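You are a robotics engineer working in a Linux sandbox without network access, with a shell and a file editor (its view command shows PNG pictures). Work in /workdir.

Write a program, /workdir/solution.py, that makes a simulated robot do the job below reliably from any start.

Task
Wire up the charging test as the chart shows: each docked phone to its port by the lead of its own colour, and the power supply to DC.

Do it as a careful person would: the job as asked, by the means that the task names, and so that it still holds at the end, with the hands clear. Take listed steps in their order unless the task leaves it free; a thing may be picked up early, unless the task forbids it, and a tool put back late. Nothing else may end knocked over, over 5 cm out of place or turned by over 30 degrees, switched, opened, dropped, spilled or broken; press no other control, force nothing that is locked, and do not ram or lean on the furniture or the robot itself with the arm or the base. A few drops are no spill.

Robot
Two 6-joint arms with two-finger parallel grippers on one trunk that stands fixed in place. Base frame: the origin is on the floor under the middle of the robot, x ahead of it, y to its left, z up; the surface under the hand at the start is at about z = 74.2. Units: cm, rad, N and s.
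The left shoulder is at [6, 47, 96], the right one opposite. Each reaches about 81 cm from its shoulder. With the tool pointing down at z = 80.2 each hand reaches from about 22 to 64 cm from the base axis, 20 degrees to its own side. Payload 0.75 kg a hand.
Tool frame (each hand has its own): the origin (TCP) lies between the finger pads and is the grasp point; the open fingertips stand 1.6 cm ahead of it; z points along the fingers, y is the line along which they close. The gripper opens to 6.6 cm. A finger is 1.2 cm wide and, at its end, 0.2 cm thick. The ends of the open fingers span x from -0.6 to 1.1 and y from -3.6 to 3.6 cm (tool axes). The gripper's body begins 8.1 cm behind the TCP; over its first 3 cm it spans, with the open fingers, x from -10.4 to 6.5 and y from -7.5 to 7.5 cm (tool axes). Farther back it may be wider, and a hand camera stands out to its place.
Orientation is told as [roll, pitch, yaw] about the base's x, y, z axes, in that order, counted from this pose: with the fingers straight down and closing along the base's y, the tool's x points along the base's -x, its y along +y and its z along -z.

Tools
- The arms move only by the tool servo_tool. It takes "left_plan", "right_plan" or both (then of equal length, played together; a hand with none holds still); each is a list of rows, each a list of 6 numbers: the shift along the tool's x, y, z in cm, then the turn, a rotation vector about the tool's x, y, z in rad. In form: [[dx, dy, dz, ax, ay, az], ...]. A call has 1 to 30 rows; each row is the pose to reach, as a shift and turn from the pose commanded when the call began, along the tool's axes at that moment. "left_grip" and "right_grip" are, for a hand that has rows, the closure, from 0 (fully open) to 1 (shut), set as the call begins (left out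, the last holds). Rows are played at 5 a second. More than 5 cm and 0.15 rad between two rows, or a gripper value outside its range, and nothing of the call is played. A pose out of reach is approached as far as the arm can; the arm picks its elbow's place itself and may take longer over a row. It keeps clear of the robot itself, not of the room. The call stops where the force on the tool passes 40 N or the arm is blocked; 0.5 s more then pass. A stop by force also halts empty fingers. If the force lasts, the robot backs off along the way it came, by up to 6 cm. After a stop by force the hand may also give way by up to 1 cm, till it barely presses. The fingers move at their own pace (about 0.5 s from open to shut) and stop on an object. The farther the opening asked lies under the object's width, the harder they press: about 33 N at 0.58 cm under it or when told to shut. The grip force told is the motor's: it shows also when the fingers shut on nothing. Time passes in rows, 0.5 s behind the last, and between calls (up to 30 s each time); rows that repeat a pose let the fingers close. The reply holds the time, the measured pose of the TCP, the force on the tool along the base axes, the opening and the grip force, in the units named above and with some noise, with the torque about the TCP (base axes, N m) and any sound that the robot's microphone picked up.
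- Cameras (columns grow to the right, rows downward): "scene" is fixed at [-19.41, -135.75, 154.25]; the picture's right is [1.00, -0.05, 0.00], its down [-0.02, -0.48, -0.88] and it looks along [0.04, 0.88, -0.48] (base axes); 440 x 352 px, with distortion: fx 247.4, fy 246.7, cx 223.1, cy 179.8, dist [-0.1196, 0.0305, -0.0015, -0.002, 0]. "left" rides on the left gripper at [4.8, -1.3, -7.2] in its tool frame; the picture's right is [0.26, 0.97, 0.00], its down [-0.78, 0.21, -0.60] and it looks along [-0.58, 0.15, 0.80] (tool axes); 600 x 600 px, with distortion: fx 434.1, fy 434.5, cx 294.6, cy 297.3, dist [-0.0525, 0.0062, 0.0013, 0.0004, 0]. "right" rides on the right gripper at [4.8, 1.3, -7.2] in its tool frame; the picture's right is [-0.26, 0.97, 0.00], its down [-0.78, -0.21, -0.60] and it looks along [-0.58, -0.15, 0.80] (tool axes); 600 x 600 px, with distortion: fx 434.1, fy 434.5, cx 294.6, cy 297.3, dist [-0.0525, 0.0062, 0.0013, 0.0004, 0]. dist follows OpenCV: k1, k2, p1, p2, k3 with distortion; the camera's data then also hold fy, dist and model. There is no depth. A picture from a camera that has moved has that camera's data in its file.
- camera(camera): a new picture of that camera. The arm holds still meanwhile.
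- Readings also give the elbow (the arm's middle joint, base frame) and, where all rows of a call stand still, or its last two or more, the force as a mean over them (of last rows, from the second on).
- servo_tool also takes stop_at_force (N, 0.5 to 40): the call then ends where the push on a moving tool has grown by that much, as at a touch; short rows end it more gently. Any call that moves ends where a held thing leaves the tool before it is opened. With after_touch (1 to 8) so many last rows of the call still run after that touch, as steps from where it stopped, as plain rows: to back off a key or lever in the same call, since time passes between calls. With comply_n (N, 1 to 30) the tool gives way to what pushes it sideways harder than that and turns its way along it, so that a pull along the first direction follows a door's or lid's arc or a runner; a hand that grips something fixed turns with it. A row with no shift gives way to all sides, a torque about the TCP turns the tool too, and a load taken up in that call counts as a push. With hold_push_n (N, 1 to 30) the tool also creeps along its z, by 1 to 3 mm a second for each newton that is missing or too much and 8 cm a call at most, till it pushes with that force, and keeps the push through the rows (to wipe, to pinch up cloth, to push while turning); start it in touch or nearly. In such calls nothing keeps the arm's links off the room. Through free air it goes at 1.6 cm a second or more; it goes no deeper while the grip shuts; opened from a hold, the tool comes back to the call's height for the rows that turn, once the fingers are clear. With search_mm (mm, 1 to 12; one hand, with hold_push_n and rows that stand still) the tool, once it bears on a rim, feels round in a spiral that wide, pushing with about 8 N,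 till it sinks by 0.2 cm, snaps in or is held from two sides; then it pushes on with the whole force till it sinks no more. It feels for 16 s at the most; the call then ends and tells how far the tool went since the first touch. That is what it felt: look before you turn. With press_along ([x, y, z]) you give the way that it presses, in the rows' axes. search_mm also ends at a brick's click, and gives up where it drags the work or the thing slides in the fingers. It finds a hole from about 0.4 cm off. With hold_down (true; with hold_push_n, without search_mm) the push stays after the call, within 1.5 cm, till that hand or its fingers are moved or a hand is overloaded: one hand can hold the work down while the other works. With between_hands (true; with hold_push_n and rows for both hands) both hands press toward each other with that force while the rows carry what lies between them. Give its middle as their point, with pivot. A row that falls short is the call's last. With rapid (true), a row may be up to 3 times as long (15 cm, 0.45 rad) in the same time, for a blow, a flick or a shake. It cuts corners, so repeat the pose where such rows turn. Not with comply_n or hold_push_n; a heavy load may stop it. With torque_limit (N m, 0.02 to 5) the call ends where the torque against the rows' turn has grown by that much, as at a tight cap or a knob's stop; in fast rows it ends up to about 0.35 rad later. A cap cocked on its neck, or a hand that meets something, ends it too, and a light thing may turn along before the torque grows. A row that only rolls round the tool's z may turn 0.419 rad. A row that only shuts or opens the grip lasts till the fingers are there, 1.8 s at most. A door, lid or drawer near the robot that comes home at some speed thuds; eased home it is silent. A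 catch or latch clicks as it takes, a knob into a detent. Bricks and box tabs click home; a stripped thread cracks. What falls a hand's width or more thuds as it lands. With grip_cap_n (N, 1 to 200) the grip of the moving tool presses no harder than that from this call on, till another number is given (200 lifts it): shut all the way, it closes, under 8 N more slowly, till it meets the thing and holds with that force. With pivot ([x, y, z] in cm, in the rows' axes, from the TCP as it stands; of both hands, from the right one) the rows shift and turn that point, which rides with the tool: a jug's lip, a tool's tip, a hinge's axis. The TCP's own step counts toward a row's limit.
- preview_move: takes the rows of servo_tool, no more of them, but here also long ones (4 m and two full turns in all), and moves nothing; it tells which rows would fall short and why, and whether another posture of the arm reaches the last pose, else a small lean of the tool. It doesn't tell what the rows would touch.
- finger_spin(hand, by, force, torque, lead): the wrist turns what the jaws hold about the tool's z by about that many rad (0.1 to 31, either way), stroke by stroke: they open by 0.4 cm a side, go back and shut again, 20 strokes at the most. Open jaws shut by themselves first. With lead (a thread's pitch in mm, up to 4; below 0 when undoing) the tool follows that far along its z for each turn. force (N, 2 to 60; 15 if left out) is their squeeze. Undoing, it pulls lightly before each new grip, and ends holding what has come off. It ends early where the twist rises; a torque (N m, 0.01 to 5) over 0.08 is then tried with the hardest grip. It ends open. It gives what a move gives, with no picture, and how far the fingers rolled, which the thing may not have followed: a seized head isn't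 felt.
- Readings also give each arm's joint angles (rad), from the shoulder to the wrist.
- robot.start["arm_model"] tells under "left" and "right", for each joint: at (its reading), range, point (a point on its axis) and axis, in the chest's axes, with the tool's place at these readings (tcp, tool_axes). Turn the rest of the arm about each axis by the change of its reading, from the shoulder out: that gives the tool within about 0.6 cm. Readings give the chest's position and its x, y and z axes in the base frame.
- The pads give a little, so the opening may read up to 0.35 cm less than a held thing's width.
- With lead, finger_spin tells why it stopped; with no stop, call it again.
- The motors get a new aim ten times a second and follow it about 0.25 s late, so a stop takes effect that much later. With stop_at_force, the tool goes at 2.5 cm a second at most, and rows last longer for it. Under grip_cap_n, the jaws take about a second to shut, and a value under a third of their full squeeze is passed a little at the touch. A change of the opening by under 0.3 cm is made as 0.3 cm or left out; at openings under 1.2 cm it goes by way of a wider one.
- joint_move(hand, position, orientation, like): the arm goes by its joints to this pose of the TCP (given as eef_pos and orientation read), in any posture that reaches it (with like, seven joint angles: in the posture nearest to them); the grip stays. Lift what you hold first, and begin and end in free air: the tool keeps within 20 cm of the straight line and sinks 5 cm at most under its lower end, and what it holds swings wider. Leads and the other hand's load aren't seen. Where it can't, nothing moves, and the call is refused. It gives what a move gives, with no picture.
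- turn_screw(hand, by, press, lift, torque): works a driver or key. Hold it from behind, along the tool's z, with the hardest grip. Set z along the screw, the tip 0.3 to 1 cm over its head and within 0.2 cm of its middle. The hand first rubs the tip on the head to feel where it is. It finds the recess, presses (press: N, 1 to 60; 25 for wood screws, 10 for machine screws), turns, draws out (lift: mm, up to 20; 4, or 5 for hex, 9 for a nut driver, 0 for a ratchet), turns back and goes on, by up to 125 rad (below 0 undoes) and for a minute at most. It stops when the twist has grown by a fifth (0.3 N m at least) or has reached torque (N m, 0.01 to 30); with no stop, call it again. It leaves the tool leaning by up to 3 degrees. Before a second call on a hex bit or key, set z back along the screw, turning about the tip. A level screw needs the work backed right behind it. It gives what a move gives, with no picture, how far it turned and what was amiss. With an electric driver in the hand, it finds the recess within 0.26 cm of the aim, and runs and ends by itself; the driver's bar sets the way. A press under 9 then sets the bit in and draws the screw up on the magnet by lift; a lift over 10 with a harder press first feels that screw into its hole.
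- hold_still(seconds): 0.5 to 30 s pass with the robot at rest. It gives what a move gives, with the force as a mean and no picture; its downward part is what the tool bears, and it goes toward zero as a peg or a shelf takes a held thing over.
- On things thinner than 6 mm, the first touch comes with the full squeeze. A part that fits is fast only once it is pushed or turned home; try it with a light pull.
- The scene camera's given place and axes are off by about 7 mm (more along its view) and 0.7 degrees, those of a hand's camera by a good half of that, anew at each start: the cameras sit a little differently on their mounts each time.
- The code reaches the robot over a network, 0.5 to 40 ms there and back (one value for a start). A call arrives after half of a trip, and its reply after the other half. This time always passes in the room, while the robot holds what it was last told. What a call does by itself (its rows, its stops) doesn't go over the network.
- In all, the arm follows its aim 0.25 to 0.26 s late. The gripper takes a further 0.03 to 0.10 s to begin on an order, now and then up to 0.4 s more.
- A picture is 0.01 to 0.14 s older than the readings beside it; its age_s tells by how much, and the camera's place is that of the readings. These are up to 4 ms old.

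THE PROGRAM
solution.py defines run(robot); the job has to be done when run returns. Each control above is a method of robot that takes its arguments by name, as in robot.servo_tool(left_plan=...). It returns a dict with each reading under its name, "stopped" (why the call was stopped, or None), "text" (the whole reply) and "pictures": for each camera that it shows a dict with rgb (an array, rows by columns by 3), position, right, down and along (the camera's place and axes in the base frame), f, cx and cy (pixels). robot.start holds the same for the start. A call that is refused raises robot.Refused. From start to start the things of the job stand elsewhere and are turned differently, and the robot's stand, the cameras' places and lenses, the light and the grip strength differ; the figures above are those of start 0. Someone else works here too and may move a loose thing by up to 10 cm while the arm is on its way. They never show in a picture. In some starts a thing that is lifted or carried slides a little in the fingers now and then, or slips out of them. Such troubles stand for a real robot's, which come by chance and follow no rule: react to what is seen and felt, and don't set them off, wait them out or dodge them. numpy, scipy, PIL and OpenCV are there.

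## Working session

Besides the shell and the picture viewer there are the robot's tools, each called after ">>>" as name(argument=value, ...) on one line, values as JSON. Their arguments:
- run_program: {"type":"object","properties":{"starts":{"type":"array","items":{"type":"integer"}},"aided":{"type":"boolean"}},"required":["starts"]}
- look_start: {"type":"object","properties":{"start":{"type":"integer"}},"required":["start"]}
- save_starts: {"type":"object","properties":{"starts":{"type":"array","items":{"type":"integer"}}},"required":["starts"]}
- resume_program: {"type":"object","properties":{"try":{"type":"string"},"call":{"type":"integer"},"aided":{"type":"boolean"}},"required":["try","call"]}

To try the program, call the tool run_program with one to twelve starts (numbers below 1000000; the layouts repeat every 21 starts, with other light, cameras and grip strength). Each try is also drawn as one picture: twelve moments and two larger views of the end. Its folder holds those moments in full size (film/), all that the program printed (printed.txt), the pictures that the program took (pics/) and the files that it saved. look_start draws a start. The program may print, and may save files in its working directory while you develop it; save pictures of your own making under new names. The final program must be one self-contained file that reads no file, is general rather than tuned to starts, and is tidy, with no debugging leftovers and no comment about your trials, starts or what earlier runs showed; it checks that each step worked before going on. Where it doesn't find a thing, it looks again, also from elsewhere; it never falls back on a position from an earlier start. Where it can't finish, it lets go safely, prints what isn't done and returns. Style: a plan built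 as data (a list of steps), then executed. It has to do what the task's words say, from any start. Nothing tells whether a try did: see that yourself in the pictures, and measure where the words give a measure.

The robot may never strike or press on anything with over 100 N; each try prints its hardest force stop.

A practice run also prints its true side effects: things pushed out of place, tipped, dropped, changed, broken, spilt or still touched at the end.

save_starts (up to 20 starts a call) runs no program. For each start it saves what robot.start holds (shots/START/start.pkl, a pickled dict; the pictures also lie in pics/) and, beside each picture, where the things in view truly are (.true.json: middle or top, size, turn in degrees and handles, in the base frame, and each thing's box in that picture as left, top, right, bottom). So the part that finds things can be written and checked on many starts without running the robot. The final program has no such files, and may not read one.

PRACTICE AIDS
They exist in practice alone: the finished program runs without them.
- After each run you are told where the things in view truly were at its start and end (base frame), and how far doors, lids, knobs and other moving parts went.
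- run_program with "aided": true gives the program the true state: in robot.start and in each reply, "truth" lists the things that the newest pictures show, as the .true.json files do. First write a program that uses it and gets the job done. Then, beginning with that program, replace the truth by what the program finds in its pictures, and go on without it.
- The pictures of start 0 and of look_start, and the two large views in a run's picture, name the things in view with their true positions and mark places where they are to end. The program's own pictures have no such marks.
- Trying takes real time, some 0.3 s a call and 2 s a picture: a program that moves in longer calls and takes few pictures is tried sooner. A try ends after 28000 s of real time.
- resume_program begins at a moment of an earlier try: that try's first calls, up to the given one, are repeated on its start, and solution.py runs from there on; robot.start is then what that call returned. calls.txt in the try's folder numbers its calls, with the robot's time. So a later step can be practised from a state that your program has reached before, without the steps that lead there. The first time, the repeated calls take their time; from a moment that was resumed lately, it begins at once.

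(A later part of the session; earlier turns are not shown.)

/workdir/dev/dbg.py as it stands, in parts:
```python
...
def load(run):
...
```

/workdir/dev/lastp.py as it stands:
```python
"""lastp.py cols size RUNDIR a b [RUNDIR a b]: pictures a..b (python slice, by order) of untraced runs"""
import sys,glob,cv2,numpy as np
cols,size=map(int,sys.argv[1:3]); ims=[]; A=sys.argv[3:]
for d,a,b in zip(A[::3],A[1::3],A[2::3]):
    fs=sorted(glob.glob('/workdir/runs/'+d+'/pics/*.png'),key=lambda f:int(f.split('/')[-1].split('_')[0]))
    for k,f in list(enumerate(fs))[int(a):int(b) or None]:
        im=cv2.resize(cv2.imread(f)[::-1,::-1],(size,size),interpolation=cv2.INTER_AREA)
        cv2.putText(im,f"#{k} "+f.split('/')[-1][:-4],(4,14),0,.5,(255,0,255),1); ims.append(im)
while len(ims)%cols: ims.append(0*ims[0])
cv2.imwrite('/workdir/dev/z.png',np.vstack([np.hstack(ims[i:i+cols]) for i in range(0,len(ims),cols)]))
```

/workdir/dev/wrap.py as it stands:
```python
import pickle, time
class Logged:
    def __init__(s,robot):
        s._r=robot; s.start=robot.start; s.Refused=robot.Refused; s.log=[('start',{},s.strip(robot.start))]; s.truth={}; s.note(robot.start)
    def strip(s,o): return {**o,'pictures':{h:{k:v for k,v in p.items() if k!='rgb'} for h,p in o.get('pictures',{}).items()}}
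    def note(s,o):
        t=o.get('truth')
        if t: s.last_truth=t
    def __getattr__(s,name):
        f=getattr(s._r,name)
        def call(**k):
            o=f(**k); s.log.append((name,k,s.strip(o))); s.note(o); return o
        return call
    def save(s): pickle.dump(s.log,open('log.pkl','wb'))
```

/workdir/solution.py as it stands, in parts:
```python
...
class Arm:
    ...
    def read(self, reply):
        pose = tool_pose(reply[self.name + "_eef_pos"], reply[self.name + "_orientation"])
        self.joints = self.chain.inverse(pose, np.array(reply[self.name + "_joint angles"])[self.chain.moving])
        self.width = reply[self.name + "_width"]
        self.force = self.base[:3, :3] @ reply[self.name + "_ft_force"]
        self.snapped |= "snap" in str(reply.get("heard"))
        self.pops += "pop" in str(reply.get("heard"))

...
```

View /workdir/dev/all327.png

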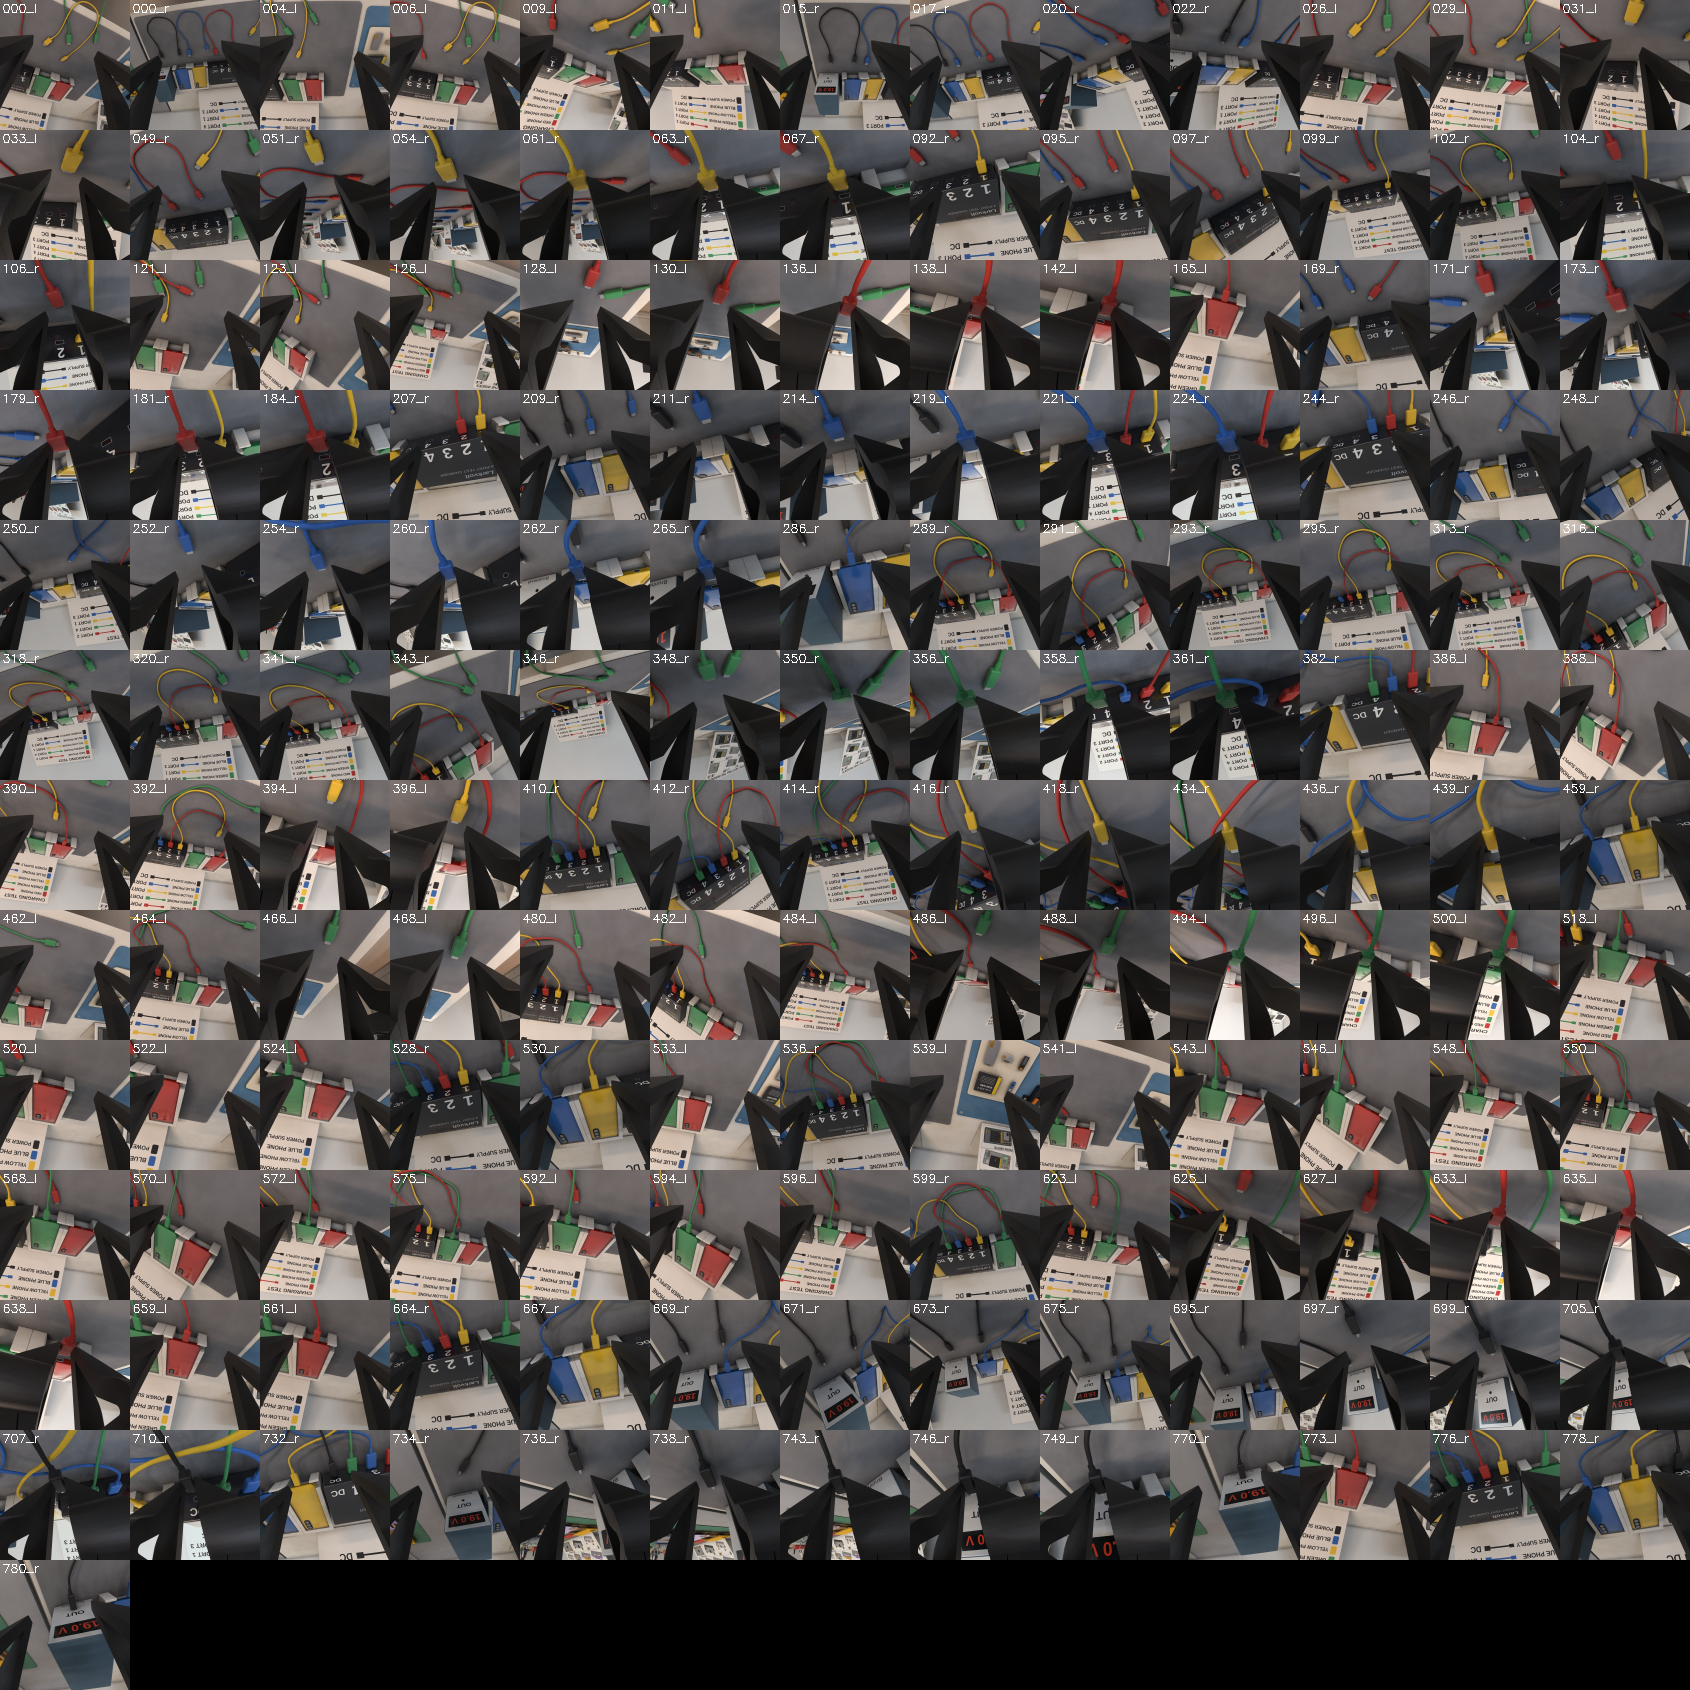

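```bash
cd /workdir; cat > dev/inserts.py <<'E'
"""count insertion approaches per socket from the pictures' camera places"""
import glob,json,os,sys,numpy as np
for d in sorted(glob.glob('/workdir/runs/'+sys.argv[1])):
    fs=sorted([f for f in glob.glob(d+'/pics/*.json') if 'scene' not in f and 'true' not in f],key=lambda f:int(os.path.basename(f).split('_')[0]))
    n=[int(os.path.basename(f).split('_')[0]) for f in fs]
    P=[np.array(json.load(open(f))['position']) for f in fs]
    out=[]
    for i in range(1,len(fs)-1):
        s=P[i]-P[i-1]
        if n[i+1]-n[i]>=10 and P[i][2]<90 and 2.5<s[0]<5.5 and abs(s[1])<1.6 and 3<=n[i]-n[i-1]<=5:
            out.append(f"{n[i]}:{P[i][1]:.0f}")
    print(os.path.basename(d),len(out),' '.join(out))
E
python3 dev/inserts.py '05[78]_*'; cd dev; python3 lastp.py 6 270 058_start327 77 95
```

```text
057_start315 10 64:-27 131:-18 172:17 259:0 297:-0 339:-4 398:-7 439:8 488:-10 523:-37
057_start316 10 44:27 84:7 126:4 167:-17 210:1 275:-8 318:11 362:18 409:0 450:-26
057_start317 10 44:-15 87:30 128:10 195:7 288:-6 329:13 368:21 404:3 451:1 491:-25
057_start318 10 42:-4 89:-34 157:10 201:-7 240:-11 291:-25 358:-14 396:1 457:-18 494:-44
057_start319 10 44:29 86:9 128:6 174:-15 292:-6 357:12 401:19 441:2 515:2 551:-25
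057_start320 11 85:-2 124:-5 167:-29 231:-20 270:15 311:2 383:-9 419:6 467:-12 505:-39 568:15
057_start321 10 63:-32 130:13 180:-8 222:-5 261:-23 302:-2 341:4 424:-12 469:-15 511:-42
057_start322 11 89:31 149:-13 188:12 226:8 268:5 304:-7 403:15 440:23 496:32 546:4 583:-23
057_start323 10 86:15 133:-2 173:-1 211:-5 253:-28 296:-19 359:-8 395:6 438:-12 477:-38
057_start324 10 64:29 107:9 173:5 211:-16 276:-7 334:12 383:2 419:20 466:1 502:-26
057_start325 12 42:-25 59:-25 83:-25 125:-1 202:-16 265:-5 303:10 343:19 385:3 430:-1 480:-8 518:-34
058_start326 12 44:29 91:20 131:9 170:6 218:2 261:-15 327:-6 398:13 458:29 554:1 593:-25 610:-26
058_start327 11 67:-4 142:10 184:-7 224:-11 265:-34 361:-14 439:-26 500:1 638:10 710:-17 749:-44
058_start328 10 41:-3 83:-26 151:-17 190:1 259:-7 297:17 334:8 371:1 415:-10 455:-36
058_start329 11 67:-9 109:36 154:15 194:12 247:12 335:-3 370:19 408:27 475:8 542:5 581:-19
058_start330 10 106:3 154:-20 216:-11 261:24 302:7 375:4 450:-0 489:15 555:-4 594:-30
058_start331 12 84:-21 150:3 219:14 283:-4 350:-12 392:6 484:23 553:2 612:13 656:-12 702:-5 742:-31
058_start332 11 42:-25 83:19 151:-16 197:5 239:-2 282:-1 348:-5 385:10 442:-25 489:-8 530:-35
058_start333 13 43:6 126:-16 170:9 236:-7 339:12 354:12 391:2 433:29 468:20 516:1 531:1 569:-26 630:-7
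058_start334 10 60:-35 124:10 169:-4 206:-8 250:-11 292:-26 361:-15 416:1 463:-18 499:-44
058_start335 11 43:22 85:2 133:1 177:-22 248:-2 317:-13 355:6 392:13 450:22 499:-5 536:-33
```

View /workdir/dev/z.png

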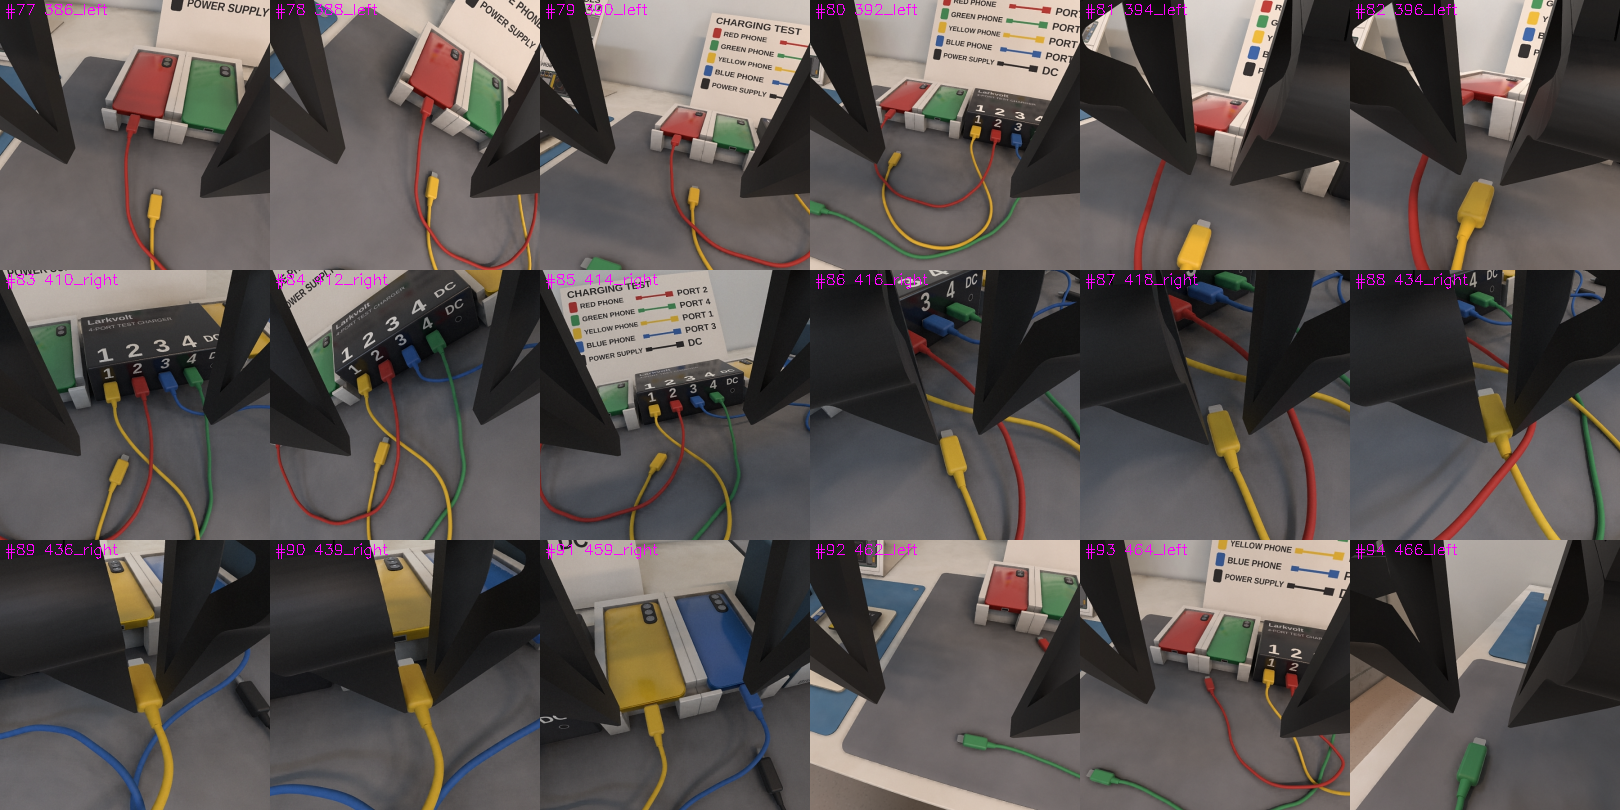

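View /workdir/dev/all331.png

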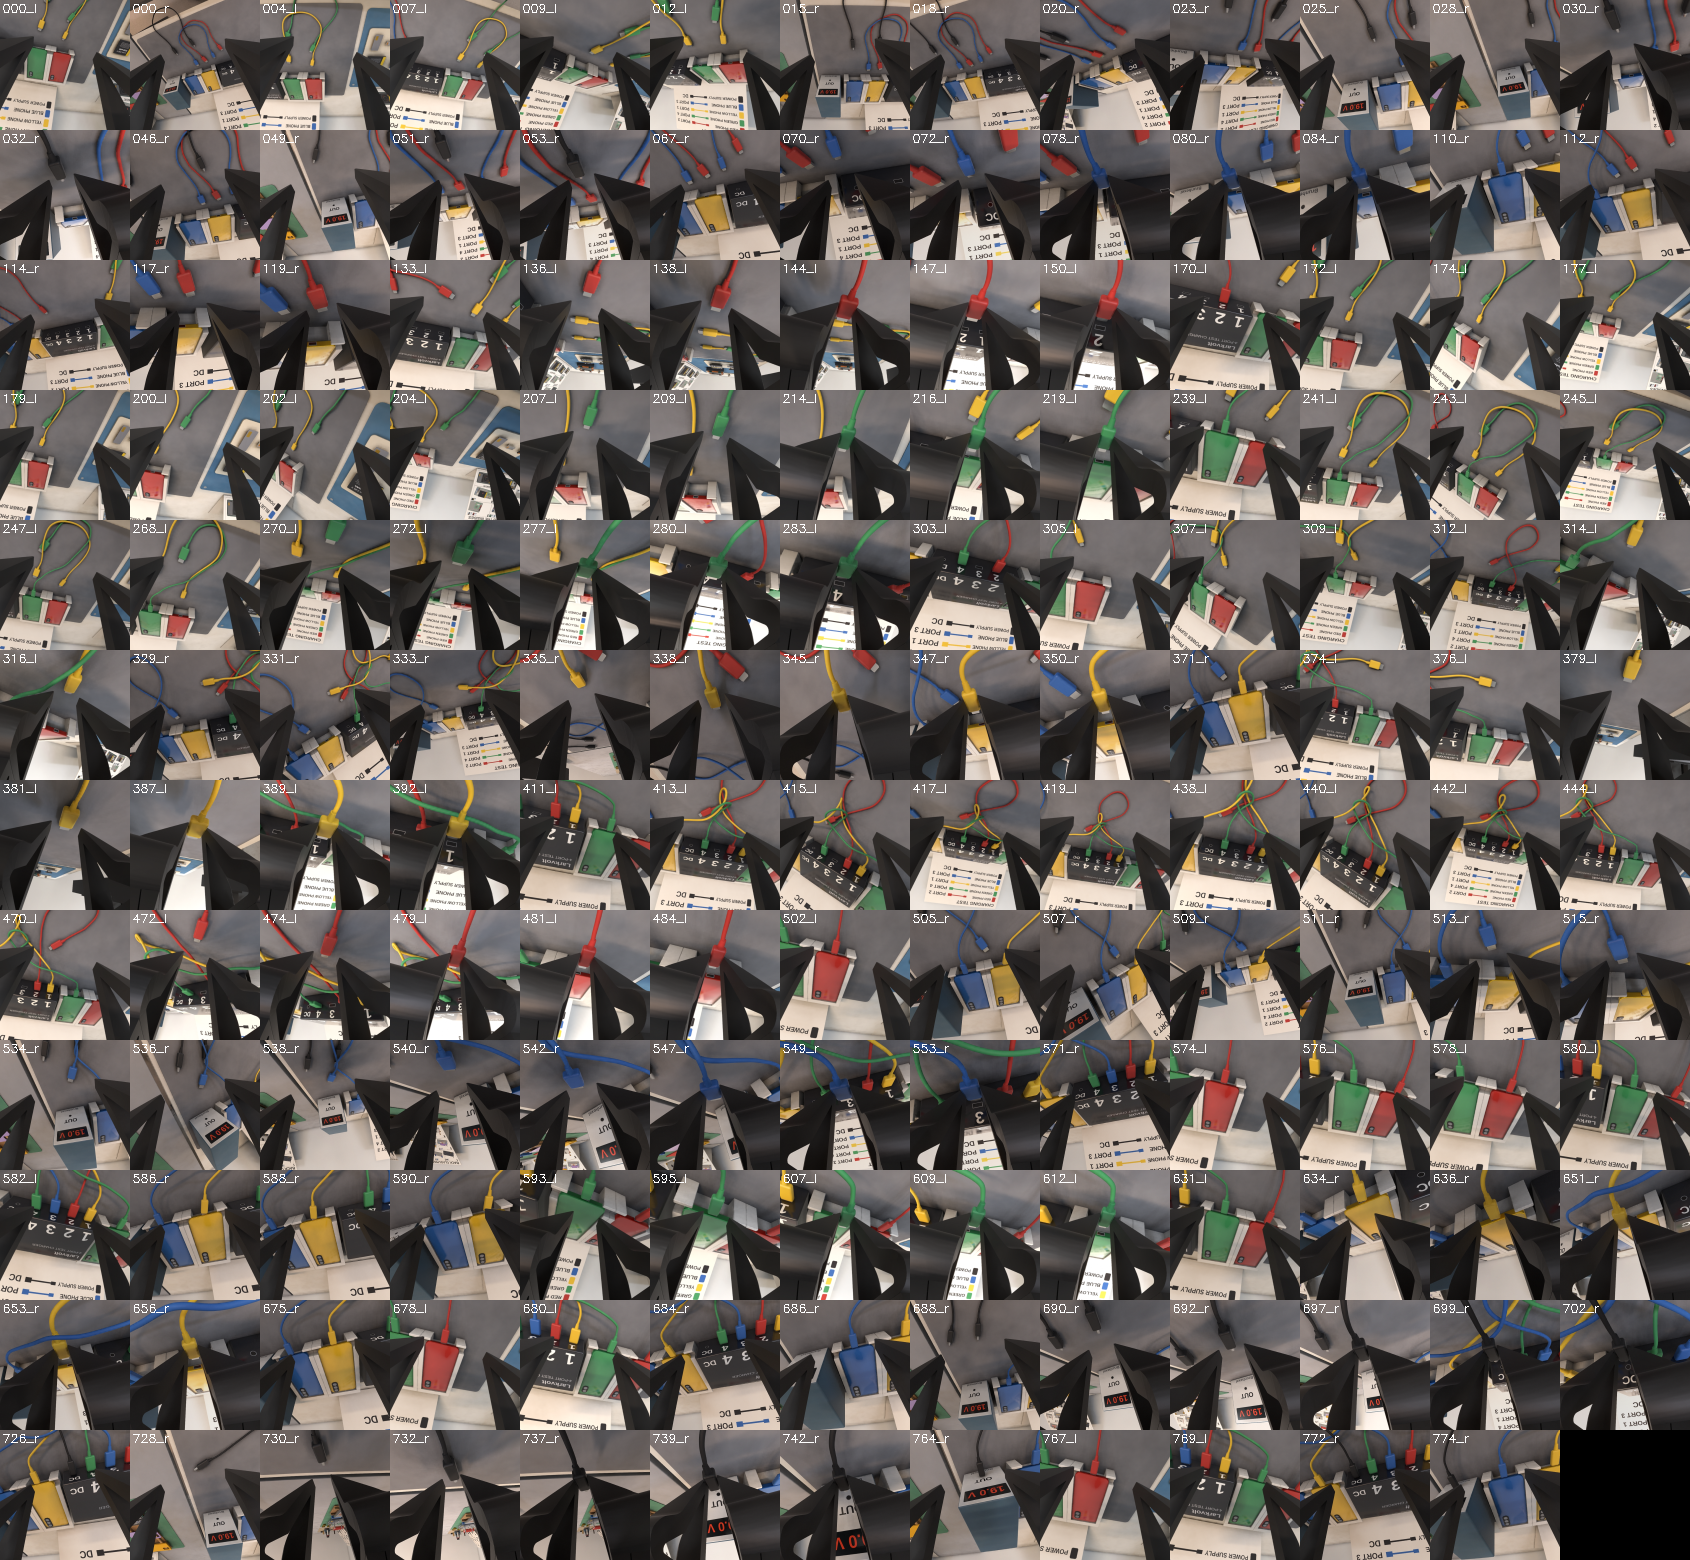

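```bash
cd /workdir/dev; cat lg.sh; cat stub.py; grep -n -i -B2 -A6 "pops" src/[1-8]*.py | head -60; ls ../runs/056_start238 | head; ls -d ../runs/* | sed 's/_start.*//' | uniq -c | tail -15
```

```text
#!/bin/sh
# lg.sh RUN [from to]: compact log
awk -v a=${2:-0} -v b=${3:-99999} '$1>=a && $1<=b' /workdir/runs/$1*/out.txt | grep -v "   fit\|heard snap\|rows" | sed 's/  */ /g; s/ plug//g; s/np.float64//g' | cut -c1-${W:-170}
import sys; sys.path.insert(0,'/workdir/dev')
import importlib, core, tracer
def run(robot):
    tracer.traced(core,robot)
src/4_arm.py-78-        chest = frame(start["chest position"], Rotation.from_matrix(np.array(start["chest axes"]).T).as_matrix())
src/4_arm.py-79-        self.chain = Chain(start["arm_model"][name], chest)
src/4_arm.py:80:        self.snapped, self.pops = False, 0
src/4_arm.py-81-        self.base = np.eye(4)
src/4_arm.py-82-        self.read(start)
src/4_arm.py-83-        self.aim = self.joints
src/4_arm.py-84-        self.told_mount = inv(self.chain.forward(self.joints)[0]) @ View(start["pictures"][name]).told
src/4_arm.py-85-        self.errors = np.zeros(12)
src/4_arm.py-86-        self.parked = False
--
src/4_arm.py-92-        self.force = self.base[:3, :3] @ reply[self.name + "_ft_force"]
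src/4_arm.py-93-        self.snapped |= "snap" in str(reply.get("heard"))
src/4_arm.py:94:        self.pops += "pop" in str(reply.get("heard"))
src/4_arm.py-95-
src/4_arm.py-96-    @property
src/4_arm.py-97-    def mount(self):
src/4_arm.py-98-        return self.told_mount @ untwist(self.errors[6:])
src/4_arm.py-99-
src/4_arm.py-100-    @property
calls.txt
film
film.png
log.pkl
out.txt
pics
printed.txt
rec.pkl
solution.py
      1 ../runs/044
      1 ../runs/045
     12 ../runs/046
      1 ../runs/047
      1 ../runs/048
     12 ../runs/049
      1 ../runs/050
      1 ../runs/051
      1 ../runs/052
      8 ../runs/053
     12 ../runs/054
     12 ../runs/055
     10 ../runs/056
     11 ../runs/057
     10 ../runs/058
```

>>> save_starts(starts=[326,327,328,329,330,331,332,333,334,335])

```text
shots/326: start.pkl, pics/000_scene.true.json, pics/000_right.true.json, pics/000_left.true.json
shots/327: start.pkl, pics/000_scene.true.json, pics/000_right.true.json, pics/000_left.true.json
shots/328: start.pkl, pics/000_scene.true.json, pics/000_right.true.json, pics/000_left.true.json
shots/329: start.pkl, pics/000_scene.true.json, pics/000_right.true.json, pics/000_left.true.json
shots/330: start.pkl, pics/000_scene.true.json, pics/000_right.true.json, pics/000_left.true.json
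shots/331: start.pkl, pics/000_scene.true.json, pics/000_right.true.json, pics/000_left.true.json
shots/332: start.pkl, pics/000_scene.true.json, pics/000_right.true.json, pics/000_left.true.json
shots/333: start.pkl, pics/000_scene.true.json, pics/000_right.true.json, pics/000_left.true.json
shots/334: start.pkl, pics/000_scene.true.json, pics/000_right.true.json, pics/000_left.true.json
shots/335: start.pkl, pics/000_scene.true.json, pics/000_right.true.json, pics/000_left.true.json
```

```bash
cd /workdir; python3 -c "
import json
d=json.load(open('shots/329/pics/000_left.true.json')); print(json.dumps(d)[:900])"; echo; grep -c "pop" runs/04*/out.txt runs/05*/out.txt | grep -v ":0" | tr '\n' ' '; echo; grep -h "heard" runs/056*/out.txt | sed 's/^ *[0-9.]* *[0-9.]*//' | sort | uniq -c | sort -rn | head; sed -n 1,200p dev/tracer.py | cut -c1-220 | head -70
```

```text
{"time_s": 0.0, "things": [{"name": "red lead", "centre": [35.2, 14.9, 74.5], "corners": [[46.0, 19.0, 74.6], [31.1, 18.7, 74.4], [29.3, 10.8, 74.7], [41.4, 9.1, 74.6]], "top_z": 74.7, "box": [20, -10, 45, 113]}, {"name": "red slim plug", "centre": [48.3, 18.9, 74.6], "size": [1.3, 0.8, 3.2], "yaw": -92.0, "tilt": 90, "foot_top_z": [74.2, 75.0], "box": [14, 112, 37, 167]}, {"name": "red wide plug", "centre": [43.9, 9.1, 74.6], "size": [1.7, 0.9, 3.6], "yaw": -90.0, "tilt": 90, "foot_top_z": [74.2, 75.1]}, {"name": "green lead", "centre": [35.2, 42.3, 74.4], "corners": [[43.8, 46.9, 74.6], [31.0, 47.3, 74.4], [30.4, 37.7, 74.4], [43.9, 37.9, 74.6]], "top_z": 74.6, "box": [272, -15, 463, 180]}, {"name": "green slim plug", "centre": [46.2, 46.9, 74.6], "size": [1.3, 0.8, 3.2], "yaw": -89.0, "tilt": 90, "foot_top_z": [74.2, 75.0], "box": [360, 177, 385, 225]}, {"name": "green wide plug", "ce

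runs/042_start70/out.txt:1 runs/043_start74/out.txt:1 runs/044_start79/out.txt:3 runs/045_start79/out.txt:7 runs/046_start84/out.txt:2 runs/046_start91/out.txt:2 runs/046_start95/out.txt:1 runs/046_start99/out.txt:2 runs/048_start84/out.txt:1 runs/049_start104/out.txt:1 runs/049_start112/out.txt:2 runs/049_start120/out.txt:2 runs/049_start121/out.txt:2 runs/053_start133/out.txt:1 runs/053_start154/out.txt:1 runs/056_start238/out.txt:1 runs/056_start242/out.txt:1 runs/056_start259/out.txt:1 
    103 heard snap
      3 heard pop
"""Development wrapper: runs core.run with a log."""
import sys; sys.path.insert(0,'/workdir/dev')
import pickle, builtins, time, traceback
import numpy as np
from scipy.spatial.transform import Rotation
from wrap import Logged
np.set_printoptions(precision=2,suppress=True,linewidth=200)
def eul(T): return np.r_[T[:3,3],Rotation.from_matrix(T[:3,:3]).as_euler('xyz',True)]
def traced(C,robot,main=None):
    r=Logged(robot); OUT=open('out.txt','w'); REC=[]; S={'pic':0}
    def P(*a): builtins.print('%4d'%(len(r.log)-1),*a,file=OUT,flush=True)
    def both(*a): P('!!',*a); builtins.print(len(r.log)-1,*a)
    C.print=both; undo=[]
    def hook(obj,name,after=None,before=None):
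        f=getattr(obj,name)
        def g(*a,**k):
            if before: before(*a,**k)
            o=f(*a,**k)
            if after: after(o,*a,**k)
            return o
        g.__name__=name; setattr(obj,name,g); undo.append((obj,name,f))
    def rig(o,c,arm,view):
        view.index=len(r.log)-1; S['cal']=c
        REC.append(dict(i=view.index,hand=arm.name,camera=view.camera,mount=arm.mount,width=arm.width,rig=c.rig,ok=o,fits=[],tag=S.get('tag','')))
    hook(C.Calibration,'see_rig',rig)
    def ref(o,view,plug,guess,cov,wide=False):
        if S.get('finding'): return
        REC[-1]['fits'].append((plug.colour,plug.name,guess,o[0],o[2]))
        P('   fit',plug,'wide' if wide else '',round(o[2],2),'moved',eul(C.inv(guess@plug.nose)@o[0]@plug.nose),'' if REC[-1]['ok'] else 'norig')
    hook(C,'refine',ref)
    def found(o,view,plugs,*a):
        S['finding']=0
        for g in o[:3]: g.score>.3 and REC[-1]['fits'].append((g.plug.colour,g.plug.name,None,C.inv(view.camera)@g.pose,g.score))
        o=[g for g in o if g.score>(.3 if S.get('tag') else .55)]
        if o: P('  seen',*['%s %.1f %.1f %.0f (%.2f)'%(str(g.plug)[:-5],*g.pose[:2,3],C.heading(g.pose)*57.3,g.score) for g in o[:4]])
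    hook(C,'find_plugs',found,lambda *a:S.update(finding=1))
    def con(b,step,*a,**k):
        S['tag']=str(step)
        if step not in b.home: P('== STEP',step)
    hook(C,'work_at',None,con); hook(C,'draw_out',None,lambda b,l,m:P('== STEP',m,'DRAW OUT')); hook(C,'lay_aside',None,con)
    hook(C,'pick_up',lambda o,b,g,s,*a:P('  gripped',g.arm.width,eul(g.tool@o)),lambda b,g,s,*a:P('  pick',g.arm.name,'tilt %.0f'%(g.tilt*57.3),'spot',g.spot[:2,3],'gap',g.gap,'drag %.1f'%g.drag,eul(s.pose)))
    hook(C,'make_plan',lambda o,b,p,c:P('PLAN',[a.__name__[0]+':'+str(s) for a,s in o if a.__name__!='review'],'rig',b.calibration.state[:4]))
    hook(C.Hold,'approach',lambda o,h,s:P('  approach',o,h.tip(s),'slack %.1f'%h.arm.slack(h.arm.pose)))
    def pb(h,s): S['push']=(h,s); S['trail']=[]
    def pa(o,h,s): S['push']=None; P('  push',h.arm.snapped,' '.join(S['trail']))
    hook(C.Hold,'push',pa,pb)
    hook(C,'unplug',lambda o,a,p:P('  unplugged at',S['F'],a.width))
    def give(o,a,f,p): S['F']=f
    hook(C.Arm,'give',give)
    def gl(o,a,*x,**k):
        if S.get('push'): h,s=S['push']; S['trail'].append('%.0f%s:%.2f,%.2f,%.2f'%(S['F'][0],'%+.0f'%S['F'][1] if abs(S['F'][1])>.5 else '',*h.tip(s)))
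    hook(C.Arm,'glide',gl)
    def pl(o,a,*x,**k):
        rep=r.log[-1][2]
        if rep['stopped']: P('  STOP',rep['stopped'][:100])
        if rep.get('heard'): P('  heard',rep['heard'])
        ex=[l[-110:] for l in rep['text'].split('\n') if 'out of reach' in l or not l.startswith(('left','right','t:','chest','stop','heard'))]
        if ex: P('  note',ex)
    hook(C.Arm,'play',pl)
    def tw(o,a,*x,**k):
        if S.get('tow'):
            way,p0,a0,tr=S['tow']; u=C.unit(way); tr.append('%.1f/%.0f'%((a.aimed-a0-a.pose+p0)[:3,3]@u,-a.force@u))
    hook(C.Arm,'move',tw)
    tow0=C.tow
    def tow(a,way,*x):
        S['tow']=(way,a.pose,a.aimed,[])
        try: tow0(a,way,*x)
        finally: P('  tow',*S.pop('tow')[3])
    C.tow=tow; undo.append((C,'tow',tow0))
    hook(C,'lower',None,lambda g,p,*x:P('  lower',eul(p),g.arm.width))
```

```bash
cd /workdir; python3 - <<'E'
import glob,re
for d in sorted(glob.glob('runs/04[2-9]_*')+glob.glob('runs/05[0-6]_*')):
    try: t=open(d+'/out.txt').read()
    except: continue
    h=[l for l in t.split('\n') if ' heard ' in l]
    s=sum(l.count('snap') for l in h); p=sum(l.count('pop') for l in h)
    if p or s!=10: print(d,s,p,s-p,'unplugged',t.count('unplugged'),'NOT DONE' if 'Not done' in t else '')
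E
grep -n -E "^(DOCKS|PORTS|OUTLET|CHARGER|SUPPLY|KINDS|DOCK_|PORT_)" -A2 solution.py | head -50; sed -n '/def approach/,/def let_go/p' solution.py
```

```text
runs/042_start70 2 1 1 unplugged 1 
runs/043_start74 2 1 1 unplugged 1 
runs/044_start79 2 3 -1 unplugged 1 
runs/045_start79 6 7 -1 unplugged 6 
runs/046_start84 12 2 10 unplugged 2 
runs/046_start91 12 2 10 unplugged 1 
runs/046_start95 11 1 10 unplugged 1 
runs/046_start99 12 2 10 unplugged 1 
runs/047_start84 0 0 0 unplugged 0 
runs/048_start84 2 1 1 unplugged 1 
runs/049_start104 11 1 10 unplugged 1 
runs/049_start112 12 2 10 unplugged 2 
runs/049_start120 12 2 10 unplugged 1 
runs/049_start121 12 2 10 unplugged 0 
runs/050_start121 0 0 0 unplugged 0 
runs/051_start112 0 0 0 unplugged 0 
runs/052_start120 0 0 0 unplugged 0 
runs/053_start133 11 1 10 unplugged 1 
runs/053_start154 11 1 10 unplugged 1 
runs/056_start238 11 1 10 unplugged 1 
runs/056_start242 11 1 10 unplugged 1 
runs/056_start259 11 1 10 unplugged 1 
345:DOCKS = (23.5, 14.5, -14.5, -23.5)
346:PORTS = {"1": 7.0, "2": 3.5, "3": 0.0, "4": -3.5, "DC": -7.0}
347:OUTLET = -33.5
348:DOCK_SOCKET_Z, PORT_Z, OUTLET_Z = 3.4, 3.14, 3.18
349:CHARGER = ((0.05, -9.1, 0), (10.75, 9.1, 6.17))
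350:SUPPLY = ((0.03, -37.55, 0), (16.0, -29.43, 10.93))
351:DOCK_BEDS = [((1.3, 10, 0), (15.3, 28, 3.8)), ((1.3, -28, 0), (15.3, -10, 3.8))]
352-PHONE_ENDS = [((0, 10, 3.0), (1.5, 28, 3.8)), ((0, -28, 3.0), (1.5, -10, 3.8))]
353:DOCK_POSTS = [((-0.47, y + side * 3.5 - 1, 0), (1.3, y + side * 3.5 + 1, 3.7)) for y in DOCKS for side in (1, -1)]
354-RIG_BOXES = np.array([CHARGER, SUPPLY] + DOCK_BEDS + PHONE_ENDS + DOCK_POSTS, float)
355-
--
836:KINDS = {"slim": Kind((1.295, 0.638, 0.388), 0.24, 0.6, 0.42),
837-         "wide": Kind((1.345, 0.836, 0.436), 0.24, 0.9, 0.6),
838-         "round": Kind((1.41, 0.56, 0.5), 0.2, 1.0, 0.27)}
    def approach(self, socket):
        """Brings the tip to the socket's mouth in a steady forward run. Tells whether it is centred there."""
        arm = self.arm
        arm.move(self.tool_for(socket, (-5, 0, 0.8)), self.tool_for(socket, (-3, 0, 0)), pace=1.2, rest=0)
        arm.nudge(np.r_[1.3, -self.tip(socket)[1:]])
        self.measure(0.06)
        self.check_way(socket)
        tip = self.tip(socket)
        for _ in range(16):
            arm.nudge(np.r_[0.22, np.clip(0.5 * (self.lean - tip[1:]), -0.12, 0.12)])
            before, tip = tip, self.tip(socket)
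            if tip[0] > -0.05 or -0.2 < tip[0] < before[0] + 0.08:
                break
        self.check()
        self.lean -= 0.5 * np.clip(tip[1:], -0.15, 0.15)
        return tip[0] > -0.3 and np.abs(tip[1:]).max() < 0.15

    def push(self, socket):
        """Pushes straight in, harder and harder, until the plug snaps home or strays; then eases off."""
        arm, start = self.arm, self.arm.pose
        lag, first = arm.aim - arm.joints, self.tip(socket)[0]
        depth, level, stops = first, 0, 0
        while level < len(PUSHES) and stops < 3 and not arm.snapped:
            follow = arm.joints_for(shifted(start, max(depth - first, 0) * X), arm.joints) + lag
            point = apply(socket, self.tip(socket))
            stops += not arm.press(follow, PUSHES[level], point, 1 if level < 3 else 4, MOST_LAG - 0.7 * stops)
            tip = self.tip(socket)
            on_rim = PUSHES[level] > 16 and tip[0] < first + 0.29
            if on_rim or np.abs(tip[1:]).max() > 0.3 or tip[0] > self.plug.kind.tip + 0.5:
                break
            if level < 3 or tip[0] < depth + 0.06:
                level += 1
            depth = max(depth, tip[0])
        arm.glide(arm.joints + (0 if arm.snapped else lag), rest=2)

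    def withdraw(self, socket):
        """Draws the tip back out of the socket. Tells whether it came."""
        for _ in range(4):
            self.arm.nudge(-1.5 * X)
            if self.tip(socket)[0] < -0.8:
                return True
        self.arm.glide(self.arm.joints)
        return self.tip(socket)[0] < 0.2

    def plug_in(self, link, sighting):
        """Returns once the link's socket has taken the plug. One that had to be pulled out may have slid far."""
        arm, socket = self.arm, link.socket
        self.measure(0.3 if sighting.in_socket else 0.03)
        self.check_way(socket)
        height = 3 if self.plug.colour in HUES else 1.5  # the charger's top edge could pass for a black plug's
        arm.travel(self.tool_for(socket, (-5.5, 0, height)), 8, pace=2.5)
        arm.snapped = False
        for _ in range(5):
            self.measure(0.04)
            if self.approach(socket):
                self.push(socket)
            if arm.snapped or not self.withdraw(socket):
                self.bench.latched[link] = self.bench.pops if arm.snapped else None
                return
            arm.move(self.tool_for(socket, (-5.5, 0, 1.5)), pace=1)
        raise Trouble("it does not go in")


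def let_go(arm):
```

```bash
cd /workdir; cat > dev/depth.py <<'E'
import json,glob,numpy as np
END={326:dict(rs=(51.9,30.3),rw=(50.3,10.4),gs=(51.1,21.3),gw=(49.8,3.4),ys=(48.8,-7.5),yw=(50.6,13.9),bw=(50.0,6.9),dc=(49.3,-0.1),out=(47.2,-26.5)),
327:dict(rs=(59.4,8.8),gs=(57.9,-0.2),bs=(51.6,-37.6),out=(50.1,-47.5)),
328:dict(rs=(54.6,16.4),rw=(50.9,-3.2),gs=(52.9,7.6),gw=(49.7,-10.1),yw=(51.5,0.2),bw=(50.3,-6.8),out=(44.2,-39.7)),
329:dict(rw=(50.9,17.4),gs=(50.3,28.5),gw=(51.4,10.6),ys=(52.0,-0.3),yw=(50.6,21.0),bw=(51.2,14.0),dc=(51.6,7.1)),
330:dict(rs=(48.3,26.9),rw=(52.0,7.3),gs=(49.9,18.1),gw=(53.2,0.4),yw=(51.4,10.6),bw=(52.7,3.7),out=(58.9,-29.1)),
331:dict(rs=(48.5,25.1),rw=(49.7,5.1),gs=(49.1,16.1),gw=(50.2,-1.9),yw=(49.5,8.6),bw=(50.0,1.5),out=(51.8,-31.9)),
332:dict(rs=(48.0,20.8),rw=(49.9,0.9),gs=(48.8,11.9),gw=(50.5,-6.0),yw=(49.6,4.4),bw=(50.2,-2.6),out=(53.4,-35.9)),
333:dict(rw=(53.7,11.0),gs=(53.0,22.0),gw=(54.1,4.0),ys=(54.8,-7.0),yw=(53.5,14.4),bw=(53.9,7.4),dc=(54.3,0.4),out=(55.9,-26.0)),
334:dict(rs=(59.5,9.7),gs=(58.5,0.8),bs=(54.3,-37.0),out=(53.1,-46.9)),
335:dict(rs=(53.5,23.6),rw=(52.2,3.6),gs=(52.9,14.6),gw=(51.7,-3.3),yw=(52.4,7.1),bw=(52.0,0.1),out=(49.8,-33.3))}
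PH={326:[(56.8,-8.2,-14.5)],327:[(65.9,-1.5,14.5),(59.6,-38.9,-23.5),(61.2,-30.1,-14.5)],328:[(55.6,-22.4,-14.5),(54.0,-31.3,-23.5)],329:[(57.8,38.0,23.5)],330:[(57.9,19.5,14.5),(56.2,28.4,23.5)],331:[(56.7,25.5,23.5)],332:[(56.9,12.6,14.5)],333:[(60.6,31.4,23.5)],334:[(62.3,-37.9,-23.5),(63.3,-29,-14.5),(66.5,-.1,14.5)],335:[(61.0,14.1,14.5)]}
Yv=dict(rs=23.5,gs=14.5,ys=-14.5,bs=-23.5,yw=7,rw=3.5,bw=0,gw=-3.5,dc=-7,out=-33.5)
Xv=lambda k: -1.0 if k[1]=='s' else -0.9
for s,e in END.items():
    A=np.array([(Xv(k),Yv[k]) for k in e]+[(7.1,p[2]) for p in PH[s]]); B=np.array(list(e.values())+[p[:2] for p in PH[s]])
    a,b=A-A.mean(0),B-B.mean(0); t=np.arctan2((a[:,0]*b[:,1]-a[:,1]*b[:,0]).sum(),(a*b).sum())
    R=np.array([[np.cos(t),-np.sin(t)],[np.sin(t),np.cos(t)]]); r=b@R-a
    print(s,'%.1f'%np.degrees(t),' '.join(f'{k}:{x:+.2f}' for k,x in zip(list(e)+['phone']*3,r[:,0])),'| side max %.2f'%abs(r[:,1]).max())
E
python3 dev/depth.py; cmp solution.py runs/058_start335/solution.py && cmp solution.py runs/057_start315/solution.py && echo "same file"
```

```text
326 -4.8 rs:+0.03 rw:-0.01 gs:-0.02 gw:+0.08 ys:+0.09 yw:-0.00 bw:-0.02 dc:-0.13 out:-0.02 phone:+0.02 | side max 0.06
327 -9.5 rs:-0.01 gs:-0.00 bs:-0.04 out:+0.01 phone:+0.00 phone:-0.04 phone:+0.09 | side max 0.07
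328 -10.5 rs:+0.09 rw:-0.08 gs:+0.02 gw:-0.00 yw:-0.11 bw:-0.01 out:-0.03 phone:+0.03 phone:+0.08 | side max 0.10
329 3.4 rw:-0.08 gs:+0.09 gw:+0.01 ys:+0.06 yw:-0.16 bw:+0.02 dc:+0.00 phone:+0.05 | side max 0.14
330 10.6 rs:+0.05 rw:-0.02 gs:+0.00 gw:-0.11 yw:-0.00 bw:+0.00 out:+0.06 phone:+0.03 phone:-0.01 | side max 0.11
331 3.2 rs:-0.06 rw:-0.06 gs:+0.05 gw:+0.05 yw:-0.07 bw:+0.04 out:-0.01 phone:+0.05 | side max 0.09
332 5.3 rs:+0.03 rw:-0.02 gs:+0.00 gw:-0.06 yw:+0.01 bw:-0.05 out:+0.05 phone:+0.03 | side max 0.05
333 3.4 rw:-0.03 gs:+0.02 gw:-0.04 ys:+0.11 yw:-0.03 bw:-0.04 dc:-0.05 out:-0.00 phone:+0.05 | side max 0.07
334 -6.5 rs:+0.00 gs:+0.01 bs:+0.08 out:-0.10 phone:+0.03 phone:+0.02 phone:-0.04 | side max 0.05
335 -3.8 rs:+0.03 rw:-0.03 gs:+0.03 gw:-0.07 yw:-0.06 bw:+0.00 out:+0.04 phone:+0.05 | side max 0.05
same file
```

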